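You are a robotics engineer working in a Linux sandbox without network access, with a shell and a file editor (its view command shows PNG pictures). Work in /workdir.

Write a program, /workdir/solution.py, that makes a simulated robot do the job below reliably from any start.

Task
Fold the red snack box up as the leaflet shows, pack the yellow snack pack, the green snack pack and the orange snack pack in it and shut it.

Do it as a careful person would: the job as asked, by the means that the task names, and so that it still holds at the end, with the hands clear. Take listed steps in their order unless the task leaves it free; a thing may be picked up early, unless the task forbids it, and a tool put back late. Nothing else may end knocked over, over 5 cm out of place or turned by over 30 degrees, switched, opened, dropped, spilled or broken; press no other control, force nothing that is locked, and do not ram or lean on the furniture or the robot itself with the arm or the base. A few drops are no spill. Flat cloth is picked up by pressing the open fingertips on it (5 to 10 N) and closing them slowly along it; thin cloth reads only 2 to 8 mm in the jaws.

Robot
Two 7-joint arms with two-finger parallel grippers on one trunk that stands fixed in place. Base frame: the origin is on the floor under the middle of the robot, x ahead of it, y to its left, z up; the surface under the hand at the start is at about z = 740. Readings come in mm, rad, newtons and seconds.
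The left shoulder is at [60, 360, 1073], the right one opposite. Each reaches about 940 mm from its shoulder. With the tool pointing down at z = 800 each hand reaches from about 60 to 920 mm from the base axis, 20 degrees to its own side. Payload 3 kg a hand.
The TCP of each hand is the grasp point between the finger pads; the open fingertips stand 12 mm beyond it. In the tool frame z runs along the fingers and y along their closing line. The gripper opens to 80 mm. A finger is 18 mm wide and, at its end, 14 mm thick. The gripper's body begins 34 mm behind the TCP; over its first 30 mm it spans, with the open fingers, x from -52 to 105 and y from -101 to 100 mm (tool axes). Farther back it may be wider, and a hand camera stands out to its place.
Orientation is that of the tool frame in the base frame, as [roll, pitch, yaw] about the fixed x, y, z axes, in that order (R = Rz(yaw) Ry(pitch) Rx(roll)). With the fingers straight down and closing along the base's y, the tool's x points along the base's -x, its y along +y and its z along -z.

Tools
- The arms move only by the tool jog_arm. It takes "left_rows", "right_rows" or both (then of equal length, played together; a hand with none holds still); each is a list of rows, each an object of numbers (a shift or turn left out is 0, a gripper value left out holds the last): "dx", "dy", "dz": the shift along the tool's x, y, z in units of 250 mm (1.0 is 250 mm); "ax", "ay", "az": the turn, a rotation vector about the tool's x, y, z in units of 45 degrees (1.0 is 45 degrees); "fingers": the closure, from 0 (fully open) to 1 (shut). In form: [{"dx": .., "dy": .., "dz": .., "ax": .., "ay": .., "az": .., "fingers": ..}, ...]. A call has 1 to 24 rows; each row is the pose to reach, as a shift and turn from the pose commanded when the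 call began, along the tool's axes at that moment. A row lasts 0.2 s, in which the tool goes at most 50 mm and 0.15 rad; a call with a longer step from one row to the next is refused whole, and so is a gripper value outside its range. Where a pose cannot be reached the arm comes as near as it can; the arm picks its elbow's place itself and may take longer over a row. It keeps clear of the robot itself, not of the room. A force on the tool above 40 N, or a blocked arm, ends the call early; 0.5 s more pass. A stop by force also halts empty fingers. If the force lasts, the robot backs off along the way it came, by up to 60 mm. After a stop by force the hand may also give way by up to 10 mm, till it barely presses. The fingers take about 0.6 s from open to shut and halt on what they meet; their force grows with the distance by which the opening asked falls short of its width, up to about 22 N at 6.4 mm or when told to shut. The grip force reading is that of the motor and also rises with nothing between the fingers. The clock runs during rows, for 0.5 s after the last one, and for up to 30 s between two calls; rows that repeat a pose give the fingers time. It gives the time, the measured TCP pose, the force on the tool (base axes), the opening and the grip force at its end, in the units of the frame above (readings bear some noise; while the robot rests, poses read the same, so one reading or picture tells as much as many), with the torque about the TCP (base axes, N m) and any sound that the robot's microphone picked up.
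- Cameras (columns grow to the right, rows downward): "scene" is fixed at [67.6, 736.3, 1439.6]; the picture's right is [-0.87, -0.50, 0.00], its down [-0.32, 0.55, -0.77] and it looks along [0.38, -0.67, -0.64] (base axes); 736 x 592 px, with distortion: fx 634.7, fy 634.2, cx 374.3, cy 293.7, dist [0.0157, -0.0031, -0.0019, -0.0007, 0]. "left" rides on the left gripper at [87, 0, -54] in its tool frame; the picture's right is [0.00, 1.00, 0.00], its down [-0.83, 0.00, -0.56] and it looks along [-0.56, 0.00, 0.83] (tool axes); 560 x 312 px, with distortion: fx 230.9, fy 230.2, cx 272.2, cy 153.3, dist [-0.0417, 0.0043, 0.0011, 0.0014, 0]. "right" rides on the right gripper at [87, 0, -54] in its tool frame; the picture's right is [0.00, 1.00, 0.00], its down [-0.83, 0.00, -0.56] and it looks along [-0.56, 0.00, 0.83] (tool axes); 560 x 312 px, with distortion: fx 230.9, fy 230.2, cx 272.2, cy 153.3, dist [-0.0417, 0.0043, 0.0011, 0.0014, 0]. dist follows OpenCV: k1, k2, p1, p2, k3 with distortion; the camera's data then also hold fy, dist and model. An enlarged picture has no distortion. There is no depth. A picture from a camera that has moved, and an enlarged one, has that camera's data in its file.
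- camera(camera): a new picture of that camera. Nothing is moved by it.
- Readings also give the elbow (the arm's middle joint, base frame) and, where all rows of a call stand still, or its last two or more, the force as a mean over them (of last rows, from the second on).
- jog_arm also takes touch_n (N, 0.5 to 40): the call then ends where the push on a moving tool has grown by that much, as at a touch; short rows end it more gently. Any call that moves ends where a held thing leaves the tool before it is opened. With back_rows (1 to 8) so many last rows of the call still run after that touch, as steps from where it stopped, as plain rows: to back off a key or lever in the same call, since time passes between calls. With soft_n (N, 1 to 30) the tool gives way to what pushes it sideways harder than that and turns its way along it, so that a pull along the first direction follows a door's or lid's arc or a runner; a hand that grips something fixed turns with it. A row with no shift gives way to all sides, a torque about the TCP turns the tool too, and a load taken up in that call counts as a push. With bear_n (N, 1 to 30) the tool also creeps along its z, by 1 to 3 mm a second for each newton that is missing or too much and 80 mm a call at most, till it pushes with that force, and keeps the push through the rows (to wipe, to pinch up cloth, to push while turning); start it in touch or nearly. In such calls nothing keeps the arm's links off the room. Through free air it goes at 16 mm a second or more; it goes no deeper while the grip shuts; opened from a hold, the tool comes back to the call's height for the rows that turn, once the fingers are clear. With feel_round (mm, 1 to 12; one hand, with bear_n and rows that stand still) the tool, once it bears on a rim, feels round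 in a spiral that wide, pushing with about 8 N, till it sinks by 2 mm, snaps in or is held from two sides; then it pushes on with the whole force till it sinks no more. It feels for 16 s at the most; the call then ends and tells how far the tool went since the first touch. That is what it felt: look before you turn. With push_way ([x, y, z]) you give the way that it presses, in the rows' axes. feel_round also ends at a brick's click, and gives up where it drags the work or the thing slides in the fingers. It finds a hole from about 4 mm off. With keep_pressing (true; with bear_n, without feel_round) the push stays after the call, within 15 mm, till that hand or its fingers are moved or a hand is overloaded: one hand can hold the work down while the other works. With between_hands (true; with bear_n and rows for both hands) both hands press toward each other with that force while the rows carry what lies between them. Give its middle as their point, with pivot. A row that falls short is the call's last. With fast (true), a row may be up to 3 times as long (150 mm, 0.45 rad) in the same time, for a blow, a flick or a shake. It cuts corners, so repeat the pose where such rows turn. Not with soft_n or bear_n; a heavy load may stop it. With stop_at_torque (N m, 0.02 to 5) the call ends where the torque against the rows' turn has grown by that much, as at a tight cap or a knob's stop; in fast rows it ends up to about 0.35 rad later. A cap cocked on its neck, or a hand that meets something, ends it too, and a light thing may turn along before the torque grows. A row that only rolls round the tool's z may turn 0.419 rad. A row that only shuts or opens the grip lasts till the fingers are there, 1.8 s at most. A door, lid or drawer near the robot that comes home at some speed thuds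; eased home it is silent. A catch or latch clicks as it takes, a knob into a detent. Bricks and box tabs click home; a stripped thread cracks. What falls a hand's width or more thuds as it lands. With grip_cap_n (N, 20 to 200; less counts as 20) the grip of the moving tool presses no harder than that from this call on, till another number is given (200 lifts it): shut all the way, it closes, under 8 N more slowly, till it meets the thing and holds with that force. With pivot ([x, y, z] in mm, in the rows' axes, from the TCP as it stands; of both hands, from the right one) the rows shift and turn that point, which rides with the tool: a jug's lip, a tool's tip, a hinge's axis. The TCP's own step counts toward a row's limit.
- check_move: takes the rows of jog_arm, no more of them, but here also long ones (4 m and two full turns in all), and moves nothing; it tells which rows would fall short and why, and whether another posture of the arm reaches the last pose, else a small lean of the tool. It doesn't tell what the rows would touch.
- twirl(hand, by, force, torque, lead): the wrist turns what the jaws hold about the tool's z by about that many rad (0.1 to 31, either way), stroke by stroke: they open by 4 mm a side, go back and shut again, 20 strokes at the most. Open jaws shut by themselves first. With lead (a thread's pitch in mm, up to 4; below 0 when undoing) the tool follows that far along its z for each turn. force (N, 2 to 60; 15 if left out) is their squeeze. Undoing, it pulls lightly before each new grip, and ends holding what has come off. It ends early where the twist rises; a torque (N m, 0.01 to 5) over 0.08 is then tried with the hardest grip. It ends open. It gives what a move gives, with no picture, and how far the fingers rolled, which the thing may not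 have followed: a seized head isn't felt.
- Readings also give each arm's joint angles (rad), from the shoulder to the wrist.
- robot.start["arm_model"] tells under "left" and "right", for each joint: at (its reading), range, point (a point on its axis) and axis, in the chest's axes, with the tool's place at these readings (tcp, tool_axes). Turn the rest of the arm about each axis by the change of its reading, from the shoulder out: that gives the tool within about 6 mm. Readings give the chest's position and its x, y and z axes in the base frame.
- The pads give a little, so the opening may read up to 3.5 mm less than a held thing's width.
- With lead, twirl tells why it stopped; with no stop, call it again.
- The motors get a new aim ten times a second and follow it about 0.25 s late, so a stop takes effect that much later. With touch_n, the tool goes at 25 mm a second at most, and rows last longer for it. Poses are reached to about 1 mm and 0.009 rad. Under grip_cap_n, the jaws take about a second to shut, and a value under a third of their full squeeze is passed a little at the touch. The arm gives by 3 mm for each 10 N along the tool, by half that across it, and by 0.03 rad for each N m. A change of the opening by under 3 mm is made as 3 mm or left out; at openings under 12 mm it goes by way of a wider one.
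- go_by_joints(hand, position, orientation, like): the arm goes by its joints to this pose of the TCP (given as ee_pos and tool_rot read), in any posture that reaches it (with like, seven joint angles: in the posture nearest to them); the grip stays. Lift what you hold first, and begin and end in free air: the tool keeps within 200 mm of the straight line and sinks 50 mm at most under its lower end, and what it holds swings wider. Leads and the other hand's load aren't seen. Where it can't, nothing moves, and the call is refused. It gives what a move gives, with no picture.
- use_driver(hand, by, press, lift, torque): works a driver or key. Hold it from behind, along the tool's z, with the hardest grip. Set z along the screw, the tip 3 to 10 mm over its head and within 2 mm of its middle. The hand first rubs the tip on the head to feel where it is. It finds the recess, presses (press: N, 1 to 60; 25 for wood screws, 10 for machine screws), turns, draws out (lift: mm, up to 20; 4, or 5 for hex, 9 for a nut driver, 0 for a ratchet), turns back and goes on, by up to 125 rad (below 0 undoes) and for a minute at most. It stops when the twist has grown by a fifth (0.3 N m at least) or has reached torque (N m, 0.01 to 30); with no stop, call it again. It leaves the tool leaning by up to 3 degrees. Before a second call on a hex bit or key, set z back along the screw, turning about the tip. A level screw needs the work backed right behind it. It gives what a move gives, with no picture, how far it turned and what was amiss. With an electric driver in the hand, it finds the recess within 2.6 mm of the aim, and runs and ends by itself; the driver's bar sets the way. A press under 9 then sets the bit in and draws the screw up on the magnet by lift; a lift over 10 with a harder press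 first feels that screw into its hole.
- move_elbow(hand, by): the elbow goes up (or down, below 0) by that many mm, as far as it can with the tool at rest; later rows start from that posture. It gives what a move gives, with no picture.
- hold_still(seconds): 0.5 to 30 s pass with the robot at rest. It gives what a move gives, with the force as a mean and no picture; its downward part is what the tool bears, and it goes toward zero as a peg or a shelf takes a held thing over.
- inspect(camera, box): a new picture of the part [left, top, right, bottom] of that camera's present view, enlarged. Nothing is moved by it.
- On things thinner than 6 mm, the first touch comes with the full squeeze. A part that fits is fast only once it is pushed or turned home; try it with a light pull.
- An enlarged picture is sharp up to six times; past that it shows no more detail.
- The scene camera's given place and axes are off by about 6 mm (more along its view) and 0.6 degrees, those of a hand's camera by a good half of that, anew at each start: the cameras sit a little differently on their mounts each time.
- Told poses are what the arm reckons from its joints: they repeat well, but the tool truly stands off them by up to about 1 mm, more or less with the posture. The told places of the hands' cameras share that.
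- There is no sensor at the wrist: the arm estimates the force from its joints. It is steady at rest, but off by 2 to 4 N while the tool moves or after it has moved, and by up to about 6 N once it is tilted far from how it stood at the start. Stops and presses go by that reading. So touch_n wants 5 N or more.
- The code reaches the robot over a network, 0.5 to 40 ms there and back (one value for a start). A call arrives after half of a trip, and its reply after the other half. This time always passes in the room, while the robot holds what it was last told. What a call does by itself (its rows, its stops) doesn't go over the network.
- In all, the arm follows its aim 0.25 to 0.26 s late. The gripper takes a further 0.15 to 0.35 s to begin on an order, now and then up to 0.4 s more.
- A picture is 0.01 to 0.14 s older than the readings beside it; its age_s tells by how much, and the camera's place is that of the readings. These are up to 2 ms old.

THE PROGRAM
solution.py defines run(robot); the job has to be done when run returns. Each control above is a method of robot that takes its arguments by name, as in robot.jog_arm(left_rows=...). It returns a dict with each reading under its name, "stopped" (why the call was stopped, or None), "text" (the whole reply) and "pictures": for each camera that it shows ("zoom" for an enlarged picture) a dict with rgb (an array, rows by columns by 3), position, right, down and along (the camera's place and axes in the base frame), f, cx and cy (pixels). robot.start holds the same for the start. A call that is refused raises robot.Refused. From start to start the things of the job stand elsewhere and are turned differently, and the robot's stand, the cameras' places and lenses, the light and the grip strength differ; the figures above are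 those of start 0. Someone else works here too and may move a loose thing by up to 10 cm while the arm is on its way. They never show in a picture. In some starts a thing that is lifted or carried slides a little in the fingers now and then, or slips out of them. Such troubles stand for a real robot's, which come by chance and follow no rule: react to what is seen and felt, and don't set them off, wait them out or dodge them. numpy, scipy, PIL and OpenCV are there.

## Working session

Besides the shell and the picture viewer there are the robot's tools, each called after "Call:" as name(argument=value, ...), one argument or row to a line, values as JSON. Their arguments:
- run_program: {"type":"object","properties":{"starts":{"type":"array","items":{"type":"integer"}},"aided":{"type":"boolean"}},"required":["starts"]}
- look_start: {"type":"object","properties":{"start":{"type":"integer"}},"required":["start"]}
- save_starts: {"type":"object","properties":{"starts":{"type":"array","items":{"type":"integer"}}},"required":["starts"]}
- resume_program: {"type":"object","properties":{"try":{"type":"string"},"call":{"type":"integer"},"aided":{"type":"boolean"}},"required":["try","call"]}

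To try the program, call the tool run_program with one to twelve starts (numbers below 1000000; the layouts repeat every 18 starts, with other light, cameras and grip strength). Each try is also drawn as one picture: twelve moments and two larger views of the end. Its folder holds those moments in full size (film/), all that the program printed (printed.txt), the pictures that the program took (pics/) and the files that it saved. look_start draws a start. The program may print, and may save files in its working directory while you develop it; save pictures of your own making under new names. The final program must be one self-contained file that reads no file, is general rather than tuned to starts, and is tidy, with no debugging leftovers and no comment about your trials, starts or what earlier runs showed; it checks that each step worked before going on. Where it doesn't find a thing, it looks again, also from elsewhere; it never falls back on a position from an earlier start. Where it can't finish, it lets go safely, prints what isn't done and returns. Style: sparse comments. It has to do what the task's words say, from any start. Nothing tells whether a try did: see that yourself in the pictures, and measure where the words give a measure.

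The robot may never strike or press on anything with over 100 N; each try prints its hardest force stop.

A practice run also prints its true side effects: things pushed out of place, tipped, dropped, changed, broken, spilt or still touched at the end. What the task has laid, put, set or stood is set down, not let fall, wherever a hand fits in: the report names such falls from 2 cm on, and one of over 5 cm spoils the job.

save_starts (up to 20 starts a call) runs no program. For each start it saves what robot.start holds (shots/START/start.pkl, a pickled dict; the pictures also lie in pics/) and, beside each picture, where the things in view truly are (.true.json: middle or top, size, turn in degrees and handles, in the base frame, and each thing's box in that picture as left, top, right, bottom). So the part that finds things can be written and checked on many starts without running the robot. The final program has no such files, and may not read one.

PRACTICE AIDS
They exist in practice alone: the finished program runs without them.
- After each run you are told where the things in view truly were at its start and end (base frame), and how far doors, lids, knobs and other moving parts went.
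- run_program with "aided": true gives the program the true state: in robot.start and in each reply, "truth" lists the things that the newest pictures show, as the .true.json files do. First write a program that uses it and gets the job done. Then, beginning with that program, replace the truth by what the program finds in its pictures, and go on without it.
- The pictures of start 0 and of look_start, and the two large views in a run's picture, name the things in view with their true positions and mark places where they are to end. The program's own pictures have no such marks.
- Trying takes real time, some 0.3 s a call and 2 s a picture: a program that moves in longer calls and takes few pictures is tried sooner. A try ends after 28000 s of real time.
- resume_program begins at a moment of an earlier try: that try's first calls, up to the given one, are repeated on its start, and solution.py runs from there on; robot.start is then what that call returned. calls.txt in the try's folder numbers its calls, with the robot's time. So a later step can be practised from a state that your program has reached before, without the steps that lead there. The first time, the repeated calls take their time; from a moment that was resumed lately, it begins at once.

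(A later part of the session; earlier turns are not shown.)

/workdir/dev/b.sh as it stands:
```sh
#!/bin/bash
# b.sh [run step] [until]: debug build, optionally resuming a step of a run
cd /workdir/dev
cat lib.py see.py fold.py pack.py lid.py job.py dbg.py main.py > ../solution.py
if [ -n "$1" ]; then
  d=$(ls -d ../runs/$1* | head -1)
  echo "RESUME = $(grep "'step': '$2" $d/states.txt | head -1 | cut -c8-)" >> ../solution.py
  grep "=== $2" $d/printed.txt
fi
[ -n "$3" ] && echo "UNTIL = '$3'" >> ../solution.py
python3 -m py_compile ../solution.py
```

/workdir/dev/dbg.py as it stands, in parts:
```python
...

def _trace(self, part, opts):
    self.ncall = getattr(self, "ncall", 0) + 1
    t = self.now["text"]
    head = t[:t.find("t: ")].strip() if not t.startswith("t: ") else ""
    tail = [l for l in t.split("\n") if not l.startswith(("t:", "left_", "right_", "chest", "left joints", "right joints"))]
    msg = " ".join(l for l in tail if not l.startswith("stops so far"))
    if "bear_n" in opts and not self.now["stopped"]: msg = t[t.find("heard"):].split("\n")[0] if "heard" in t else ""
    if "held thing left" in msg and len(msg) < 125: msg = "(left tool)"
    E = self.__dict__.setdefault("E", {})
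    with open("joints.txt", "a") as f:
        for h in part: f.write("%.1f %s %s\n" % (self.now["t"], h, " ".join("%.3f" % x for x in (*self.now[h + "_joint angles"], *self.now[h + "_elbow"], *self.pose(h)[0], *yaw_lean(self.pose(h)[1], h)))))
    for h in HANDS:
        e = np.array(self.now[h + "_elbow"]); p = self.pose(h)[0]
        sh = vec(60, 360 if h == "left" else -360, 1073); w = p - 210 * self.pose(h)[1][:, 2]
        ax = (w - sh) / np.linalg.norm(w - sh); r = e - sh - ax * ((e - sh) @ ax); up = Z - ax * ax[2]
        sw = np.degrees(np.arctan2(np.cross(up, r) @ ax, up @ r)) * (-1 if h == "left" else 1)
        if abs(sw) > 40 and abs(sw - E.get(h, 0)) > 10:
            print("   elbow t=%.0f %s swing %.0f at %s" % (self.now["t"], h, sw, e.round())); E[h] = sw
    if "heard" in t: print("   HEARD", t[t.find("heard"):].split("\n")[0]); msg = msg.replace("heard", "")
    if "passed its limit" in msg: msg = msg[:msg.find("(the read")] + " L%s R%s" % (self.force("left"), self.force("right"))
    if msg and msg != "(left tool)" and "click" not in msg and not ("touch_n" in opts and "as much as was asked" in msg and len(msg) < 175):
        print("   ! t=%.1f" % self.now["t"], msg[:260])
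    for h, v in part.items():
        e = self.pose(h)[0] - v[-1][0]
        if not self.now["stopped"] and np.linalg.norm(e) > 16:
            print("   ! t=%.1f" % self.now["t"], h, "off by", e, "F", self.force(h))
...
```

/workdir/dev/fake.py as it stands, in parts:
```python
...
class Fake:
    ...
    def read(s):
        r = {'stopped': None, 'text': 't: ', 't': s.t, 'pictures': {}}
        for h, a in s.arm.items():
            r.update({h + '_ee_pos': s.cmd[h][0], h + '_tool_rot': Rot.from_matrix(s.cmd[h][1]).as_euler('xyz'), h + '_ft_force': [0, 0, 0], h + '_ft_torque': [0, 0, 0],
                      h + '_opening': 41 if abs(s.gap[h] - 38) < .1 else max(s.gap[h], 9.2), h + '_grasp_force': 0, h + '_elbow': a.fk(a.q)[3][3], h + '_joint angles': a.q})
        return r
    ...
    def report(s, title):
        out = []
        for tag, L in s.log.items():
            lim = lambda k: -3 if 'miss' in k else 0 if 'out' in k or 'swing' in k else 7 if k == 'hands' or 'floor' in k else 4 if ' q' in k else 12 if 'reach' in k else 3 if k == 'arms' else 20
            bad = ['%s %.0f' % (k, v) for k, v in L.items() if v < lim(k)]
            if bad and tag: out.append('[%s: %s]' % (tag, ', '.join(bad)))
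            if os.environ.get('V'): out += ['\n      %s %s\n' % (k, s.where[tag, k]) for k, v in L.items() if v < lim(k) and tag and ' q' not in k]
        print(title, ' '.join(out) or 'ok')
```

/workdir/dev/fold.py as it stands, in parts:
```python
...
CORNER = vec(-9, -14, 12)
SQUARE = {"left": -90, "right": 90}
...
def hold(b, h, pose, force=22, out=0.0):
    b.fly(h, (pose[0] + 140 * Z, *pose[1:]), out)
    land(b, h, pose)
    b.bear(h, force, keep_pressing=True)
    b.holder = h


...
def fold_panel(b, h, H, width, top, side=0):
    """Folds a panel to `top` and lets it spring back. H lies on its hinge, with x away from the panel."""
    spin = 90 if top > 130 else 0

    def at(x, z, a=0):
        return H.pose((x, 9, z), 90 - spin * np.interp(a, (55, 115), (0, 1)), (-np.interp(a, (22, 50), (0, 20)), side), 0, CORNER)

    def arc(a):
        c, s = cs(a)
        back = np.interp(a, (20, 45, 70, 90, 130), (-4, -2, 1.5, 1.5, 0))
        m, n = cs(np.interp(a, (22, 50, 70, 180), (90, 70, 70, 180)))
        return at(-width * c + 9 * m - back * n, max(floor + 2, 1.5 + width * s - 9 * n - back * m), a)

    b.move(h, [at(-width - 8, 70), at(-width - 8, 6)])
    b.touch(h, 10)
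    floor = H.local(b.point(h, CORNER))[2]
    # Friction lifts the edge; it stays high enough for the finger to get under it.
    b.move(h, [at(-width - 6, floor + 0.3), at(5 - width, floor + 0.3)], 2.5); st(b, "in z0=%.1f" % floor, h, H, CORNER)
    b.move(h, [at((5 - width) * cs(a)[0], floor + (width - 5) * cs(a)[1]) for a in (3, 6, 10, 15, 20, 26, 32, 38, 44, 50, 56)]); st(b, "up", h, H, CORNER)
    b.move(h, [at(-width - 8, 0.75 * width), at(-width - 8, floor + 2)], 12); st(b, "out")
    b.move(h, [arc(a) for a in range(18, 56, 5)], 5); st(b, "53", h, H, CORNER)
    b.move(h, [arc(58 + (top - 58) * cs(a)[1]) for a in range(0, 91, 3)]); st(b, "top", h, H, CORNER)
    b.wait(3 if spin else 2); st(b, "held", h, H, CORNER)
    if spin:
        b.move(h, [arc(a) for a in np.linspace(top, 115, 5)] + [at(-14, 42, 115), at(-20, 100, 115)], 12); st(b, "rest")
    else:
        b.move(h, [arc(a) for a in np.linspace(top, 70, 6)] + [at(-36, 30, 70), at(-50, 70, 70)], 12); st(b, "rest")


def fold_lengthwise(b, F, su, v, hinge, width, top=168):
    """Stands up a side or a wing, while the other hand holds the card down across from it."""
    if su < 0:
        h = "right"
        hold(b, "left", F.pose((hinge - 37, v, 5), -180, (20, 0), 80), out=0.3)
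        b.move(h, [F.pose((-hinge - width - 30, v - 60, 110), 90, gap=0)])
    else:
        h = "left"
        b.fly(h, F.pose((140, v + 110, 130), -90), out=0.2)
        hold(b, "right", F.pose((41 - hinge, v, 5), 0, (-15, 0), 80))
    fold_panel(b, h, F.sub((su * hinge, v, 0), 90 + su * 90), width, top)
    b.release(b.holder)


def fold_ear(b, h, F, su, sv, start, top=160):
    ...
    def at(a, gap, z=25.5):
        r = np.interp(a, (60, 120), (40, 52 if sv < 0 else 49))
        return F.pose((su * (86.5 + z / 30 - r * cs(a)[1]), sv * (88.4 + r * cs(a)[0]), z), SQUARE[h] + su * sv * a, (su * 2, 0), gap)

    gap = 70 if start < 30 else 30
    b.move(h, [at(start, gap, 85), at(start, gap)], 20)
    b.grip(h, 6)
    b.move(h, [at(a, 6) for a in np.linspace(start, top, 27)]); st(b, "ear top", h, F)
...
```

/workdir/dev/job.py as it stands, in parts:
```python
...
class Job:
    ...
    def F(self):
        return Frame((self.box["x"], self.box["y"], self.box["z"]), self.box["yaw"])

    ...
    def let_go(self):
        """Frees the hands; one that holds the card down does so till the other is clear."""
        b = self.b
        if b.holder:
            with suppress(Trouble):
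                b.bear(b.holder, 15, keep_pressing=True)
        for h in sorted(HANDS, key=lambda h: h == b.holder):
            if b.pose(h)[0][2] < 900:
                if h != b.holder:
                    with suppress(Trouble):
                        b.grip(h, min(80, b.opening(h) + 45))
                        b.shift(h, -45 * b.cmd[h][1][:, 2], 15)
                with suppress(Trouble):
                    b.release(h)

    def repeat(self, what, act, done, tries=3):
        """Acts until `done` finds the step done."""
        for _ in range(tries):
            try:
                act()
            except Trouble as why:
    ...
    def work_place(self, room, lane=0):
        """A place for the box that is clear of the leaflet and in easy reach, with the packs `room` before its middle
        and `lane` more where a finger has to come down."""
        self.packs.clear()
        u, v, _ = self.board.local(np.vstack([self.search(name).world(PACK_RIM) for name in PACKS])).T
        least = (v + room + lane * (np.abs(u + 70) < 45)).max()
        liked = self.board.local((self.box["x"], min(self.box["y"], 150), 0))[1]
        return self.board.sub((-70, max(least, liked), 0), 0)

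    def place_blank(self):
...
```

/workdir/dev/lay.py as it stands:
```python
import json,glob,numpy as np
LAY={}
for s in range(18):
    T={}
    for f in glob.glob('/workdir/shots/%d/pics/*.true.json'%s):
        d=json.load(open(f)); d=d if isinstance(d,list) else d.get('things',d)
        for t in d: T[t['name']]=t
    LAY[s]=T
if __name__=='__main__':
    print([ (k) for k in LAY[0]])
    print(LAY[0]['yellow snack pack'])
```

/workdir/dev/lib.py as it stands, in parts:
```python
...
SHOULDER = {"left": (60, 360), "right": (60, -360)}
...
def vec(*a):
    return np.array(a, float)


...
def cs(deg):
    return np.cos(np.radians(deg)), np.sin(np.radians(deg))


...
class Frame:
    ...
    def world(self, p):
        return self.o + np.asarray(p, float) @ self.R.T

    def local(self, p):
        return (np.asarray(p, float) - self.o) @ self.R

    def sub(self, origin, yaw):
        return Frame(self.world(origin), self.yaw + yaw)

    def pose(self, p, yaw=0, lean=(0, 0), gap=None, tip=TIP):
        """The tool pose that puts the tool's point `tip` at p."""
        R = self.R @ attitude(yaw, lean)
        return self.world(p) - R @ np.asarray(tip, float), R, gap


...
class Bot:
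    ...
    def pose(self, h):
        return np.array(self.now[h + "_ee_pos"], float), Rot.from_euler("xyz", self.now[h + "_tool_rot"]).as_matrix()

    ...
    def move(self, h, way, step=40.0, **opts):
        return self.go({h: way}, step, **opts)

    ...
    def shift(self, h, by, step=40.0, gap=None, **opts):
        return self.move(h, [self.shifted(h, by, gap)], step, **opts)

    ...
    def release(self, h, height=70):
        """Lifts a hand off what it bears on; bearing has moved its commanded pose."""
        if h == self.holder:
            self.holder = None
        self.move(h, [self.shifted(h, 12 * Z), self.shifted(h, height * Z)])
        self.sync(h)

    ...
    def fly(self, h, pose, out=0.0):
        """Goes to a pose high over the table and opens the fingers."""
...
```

View /workdir/runs/055_start3/film.png

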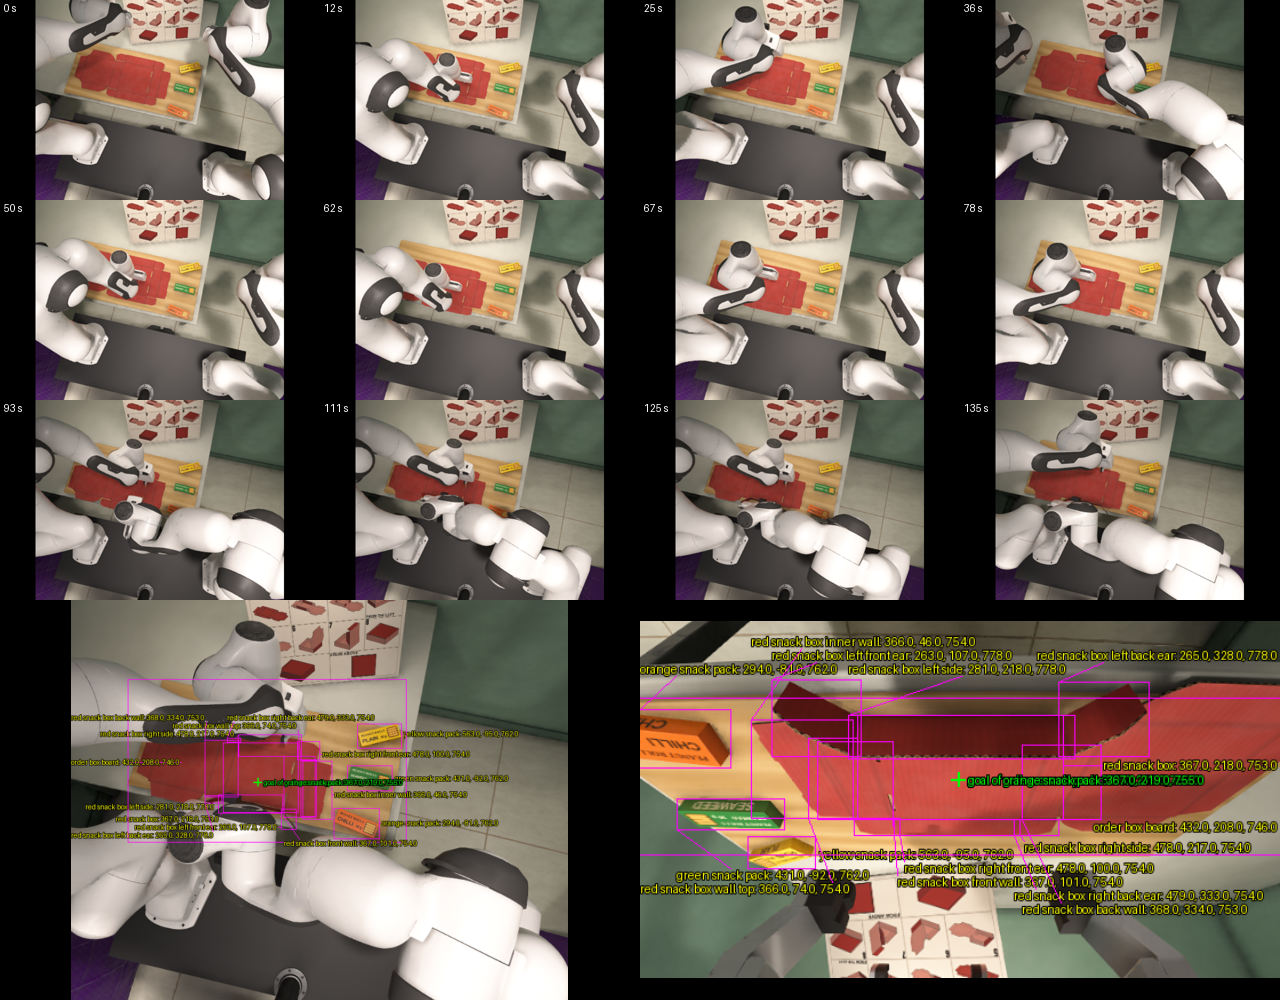

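```bash
cd /workdir/dev && python3 - <<'EOF'
s=open('fold.py').read()
s=s.replace('''    def at(x, z, a=0):
        return H.pose((x, 9, z), 90 - spin * np.interp(a, (55, 115), (0, 1)), (-np.interp(a, (22, 50), (0, 20)), side), 0, CORNER)
''','''    def at(x, z, a=0, most=20):
        return H.pose((x, 9, z), 90 - spin * np.interp(a, (55, 115), (0, 1)), (-np.interp(a, (22, 50), (0, most)), side), 0, CORNER)
''')
s=s.replace("[at(-14, 42, 115), at(-20, 100, 115)]","[at(-14, 42, 115, 12), at(-18, 100, 115, 6)]")
open('fold.py','w').write(s)
s=open('job.py').read()
s=s.replace('''        least = (v + room + lane * (np.abs(u + 70) < 45)).max()
        liked = self.board.local((self.box["x"], min(self.box["y"], 150), 0))[1]
        return self.board.sub((-70, max(least, liked), 0), 0)
''','''        near = np.clip(392 - self.board.o[0], -70, -48)
        least = (v + room + lane * (np.abs(u - near) < 45)).max()
        liked = self.board.local((self.box["x"], min(self.box["y"], 150), 0))[1]
        return self.board.sub((near, max(least, liked), 0), 0)
''')
open('job.py','w').write(s)
s=open('fake.py').read()
s=s.replace("else 3 if k == 'arms' else 20","else 9 if k == 'arms' else 17")
open('fake.py','w').write(s)
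EOF
nproc; time python3 k1.py $(seq 0 17) | cut -c1-420
```

```text
2
3 t=810 goal [384. 215. 752.] 0.0 [fold-ears/fold_earsr: arms -12, R q7 0]
4 t=764 goal [425.  63. 752.] 0.0 [fold-ears/fold_earsr: R q7 0] [pack-snacks: R q4 2] [fold-flap/fold_lengthwise1: arms 7]
5 t=767 goal [566. 162. 752.] 0.0 [find-blank: R reach 7] [fold-ears/fold_earsr: R q7 1] [pack-snacks/push_pack: R reach -0] [fold-flap: arms 9] [fold-flap/fold_lengthwise-1: arms 4, Larm-Rhand 16] [fold-flap/fold_lengthwise1: arms -2]
6 t=764 goal [468.  97. 752.] 0.0 [fold-ears/fold_earsr: R q7 0] [fold-flap/fold_lengthwise1: arms 2]
7 t=787 goal [392. 153. 752.] 0.0 [fold-ears/fold_earsr: R q7 0]
8 t=810 goal [416. 203. 752.] 0.0 [fold-ears/fold_earsr: R q7 0] [fold-flap/fold_lengthwise1: arms 8]
12 t=784 goal [392. 113. 752.] 0.0 [fold-ears/fold_earsr: R q7 0] [pack-snacks: R q4 4]
13 t=791 goal [424. 207. 752.] 0.0 [fold-ears/fold_earsr: R q7 0] [fold-flap/fold_lengthwise1: arms 7]
14 t=810 goal [392. 203. 752.] 0.0 [fold-ears/fold_earsr: arms 0, R q7 0]
0 t=785 goal [392. 100. 752.] 0.0 [fold-ears/fold_earsr: R q7 0]
1 t=786 goal [388. 147. 752.] 0.0 [fold-ears/fold_earsr: R q7 0]
2 t=812 goal [392. 230. 752.] 0.0 [fold-ears/fold_earsr: arms -16, R q7 0]
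9 t=786 goal [392. 150. 752.] 0.0 [fold-ears/fold_earsr: R q7 0] [pack-snacks: R q4 3]
10 t=809 goal [388. 176. 752.] 0.0 [fold-ears/fold_earsr: R q7 0]
11 t=810 goal [392. 177. 752.] 0.0 [fold-ears/fold_earsr: R q7 0] [pack-snacks: R q4 4]
15 t=811 goal [392. 213. 752.] 0.0 [fold-ears/fold_earsr: arms -6, R q7 0]
16 t=785 goal [392. 137. 752.] 0.0 [fold-ears/fold_earsr: R q7 0]
17 t=792 goal [469. 270. 752.] 0.0 [fold-ears/fold_earsr: R q7 2] [fold-ears: L q4 1] [fold-ears/fold_earsl: L q4 0, L out -2] [lock-wall/fold_frontFalse: L out -2] [fold-flap/fold_lengthwise1: arms 2]
real	1m53.444s
user	3m15.109s
sys	0m13.582s
```

```bash
cd /workdir/dev && V=1 python3 k1.py 2 5 | cut -c1-330
```

```text
5 t=767 goal [566. 162. 752.] 0.0 [find-blank: R reach 7] 
      R reach t=35 [ 378.  405. 1219.   52.] [ 518.  173. 1193.   52.] l tcp[ 430.  510. 1012.] yaw-60 elb[  24.  345. 1397.] wr[ 348.  477. 1219.] q7=-82 | r tcp[635. 122. 992.] yaw90 elb[ 282. -148. 1184.] wr[ 571.  118. 1207.] q7=-47
 [fold-ears/fold_earsr: R q7 1] [pack-snacks/push_pack: R reach -0] 
      R reach t=503 [ 378.  405. 1219.   52.] [449. 249. 998.  52.] l tcp[ 430.  510. 1012.] yaw-60 elb[  24.  345. 1397.] wr[ 348.  477. 1219.] q7=-82 | r tcp[566. 264. 791.] yaw-0 elb[ 263. -105. 1046.] wr[508. 198. 998.] q7=49
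 [fold-flap: arms 9] 
      arms t=626 [ 533.  144. 1116.   28.] [ 460.  125. 1082.   46.] l tcp[676. 102. 863.] yaw180 elb[ 350.  390. 1221.] wr[ 636.  165. 1075.] q7=-135 | r tcp[522. 125. 850.] yaw0 elb[ 213. -167. 1288.] wr[ 427.   48. 1039.] q7=61
 [fold-flap/fold_lengthwise-1: arms 4, Larm-Rhand 16] 
      arms t=570 [ 505.  178. 1097.   28.] [ 434.  148. 1069.   50.] l tcp[615. 125. 766.] yaw180 elb[ 356.  362. 1211.] wr[618. 176. 985.] q7=-145 | r tcp[456. 148. 863.] yaw0 elb[ 196. -172. 1303.] wr[ 387.   74. 1064.] q7=58
 
      Larm-Rhand t=542 [ 523.  152. 1069.   28.] [ 415.   65. 1081.   50.] l tcp[615. 125. 766.] yaw180 elb[ 356.  362. 1211.] wr[618. 176. 985.] q7=-145 | r tcp[415.  65. 874.] yaw90 elb[ 206. -252. 1344.] wr[ 370.  -11. 1081.] q7=-31
 [fold-flap/fold_lengthwise1: arms -2] 
      arms t=602 [563. 124. 999.  52.] [468. 125. 967.  50.] l tcp[681. 125. 792.] yaw-90 elb[ 347.  354. 1230.] wr[615. 183. 999.] q7=-49 | r tcp[522. 125. 767.] yaw0 elb[ 233. -139. 1241.] wr[430.  46. 956.] q7=64

2 t=812 goal [392. 230. 752.] 0.0 [fold-ears/fold_earsr: arms -16, R q7 0] 
      arms t=219 [  94.  310. 1073.   80.] [ 194.  268. 1033.   52.] l tcp[392. 523. 766.] yaw-90 elb[ 210.  451. 1348.] wr[352. 513. 987.] q7=-153 | r tcp[283. 353. 829.] yaw120 elb[ 211.  -93. 1186.] wr[ 272.  265. 1036.] q7=-32
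```

```bash
cd /workdir/dev && python3 - <<'EOF'
s=open('fold.py').read()
s=s.replace('''    if su < 0:
        h = "right"
        hold(b, "left", F.pose((hinge - 37, v, 5), -180, (20, 0), 80), out=0.3)
''','''    out = np.interp(F.world((0, v, 0))[1], (130, 240), (0.5, 0.25))
    if su < 0:
        h = "right"
        hold(b, "left", F.pose((hinge - 37, v, 5), -180, (20, 0), 80), out=out)
''').replace("b.fly(h, F.pose((140, v + 110, 130), -90), out=0.2)","b.fly(h, F.pose((140, v + 110, 130), -90), out)")
s=s.replace('''        return F.pose((su * (86.5 + z / 30 - r * cs(a)[1]), sv * (88.4 + r * cs(a)[0]), z), SQUARE[h] + su * sv * a, (su * 2, 0), gap)

    gap = 70 if start < 30 else 30
    b.move(h, [at(start, gap, 85), at(start, gap)], 20)
''','''        lean = 2 if su > 0 else np.interp(a, (30, 80), (4, -2))
        return F.pose((su * (86.5 + z / 30 - r * cs(a)[1]), sv * (88.4 + r * cs(a)[0]), z), SQUARE[h] + su * sv * a, (lean, 0), gap)

    start, gap = (max(start, -12), 76) if start < 30 else (start, 30)
    b.move(h, [at(start, gap, 75), at(start, gap)], 20)
''')
open('fold.py','w').write(s)
EOF
V=1 python3 k1.py 2 5 3 17 | cut -c1-330
```

```text
2 t=811 goal [392. 230. 752.] 0.0 [fold-sides: L out -10] 
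      L out t=164 [ 502.  201. 1136.   50.] [ 352. -282. 1219.   52.] l tcp[481. 201. 930.] yaw180 elb[ 207.  530. 1310.] wr[ 451.  272. 1141.] q7=-126 | r tcp[ 440. -360. 1012.] yaw60 elb[   0. -360. 1394.] wr[ 352. -360. 1219.] q7=-60
 [fold-ears/fold_earsr: arms -2, R q7 0] 
      arms t=219 [  94.  310. 1073.   80.] [ 219.  283. 1052.   52.] l tcp[392. 523. 766.] yaw-90 elb[ 210.  451. 1348.] wr[352. 513. 987.] q7=-153 | r tcp[296. 357. 839.] yaw102 elb[ 213.  -91. 1177.] wr[ 295.  270. 1046.] q7=-21
 [fold-flap: L out -3] 
      L out t=654 [ 483.  151. 1136.   50.] [ 352. -282. 1219.   52.] l tcp[461. 151. 930.] yaw180 elb[ 233.  523. 1297.] wr[ 442.  229. 1140.] q7=-118 | r tcp[ 440. -360. 1012.] yaw60 elb[   0. -360. 1394.] wr[ 352. -360. 1219.] q7=-60

3 t=809 goal [384. 215. 752.] 0.0 [fold-sides: L out -10] 
      L out t=163 [ 494.  186. 1136.   50.] [ 352. -282. 1219.   52.] l tcp[473. 186. 930.] yaw180 elb[ 214.  530. 1305.] wr[ 447.  260. 1141.] q7=-123 | r tcp[ 440. -360. 1012.] yaw60 elb[   0. -360. 1394.] wr[ 352. -360. 1219.] q7=-60
 [fold-ears/fold_earsr: arms -3, R q7 0] 
      arms t=218 [  92.  309. 1073.   80.] [ 212.  267. 1052.   52.] l tcp[384. 508. 766.] yaw-90 elb[ 209.  443. 1352.] wr[346. 497. 988.] q7=-154 | r tcp[288. 342. 839.] yaw102 elb[ 215. -100. 1196.] wr[ 289.  255. 1046.] q7=-20
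 [fold-flap: L out -3] 
      L out t=652 [ 473.  139. 1169.   46.] [ 352. -282. 1219.   52.] l tcp[448. 139. 930.] yaw180 elb[ 237.  523. 1294.] wr[ 433.  219. 1140.] q7=-115 | r tcp[ 440. -360. 1012.] yaw60 elb[   0. -360. 1394.] wr[ 352. -360. 1219.] q7=-60
```

```bash
cd /workdir/dev && python3 - <<'EOF'
s=open('dbg.py').read()
s=s.replace('''def _trace(self, part, opts):''','''import builtins
def print(*a, **k):
    if "file" in k: return builtins.print(*a, **k)
    with open("log.txt", "a") as f: builtins.print(*a, file=f)
    t = " ".join(map(str, a))
    if t.startswith(("Stopped", "The hands", "FAIL", "end t")) or "limit" in t and t.startswith("   !") or (": " in t[:45] and not t.startswith((" ", "{"))): builtins.print(t[:150])


def _trace(self, part, opts):''',1)
open('dbg.py','w').write(s)
s=open('b.sh').read().replace("printed.txt","log.txt $d/printed.txt -h -s")
open('b.sh','w').write(s)
s=open('fake.py').read().replace("print(title, ' '.join(out) or 'ok')","print(title, ' '.join(out) or 'ok', flush=True)")
open('fake.py','w').write(s)
s=open('job.py').read()
s=s.replace('''                with suppress(Trouble):
                    b.release(h)
''','''                try:
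                    b.release(h)
                except Trouble:
                    with suppress(Trouble):
                        b.shift(h, vec(20, np.sign(SHOULDER[h][1]) * 60, 40), 20)
                        b.release(h)
''')
open('job.py','w').write(s)
EOF
./b.sh
```

```text
(no output)
```

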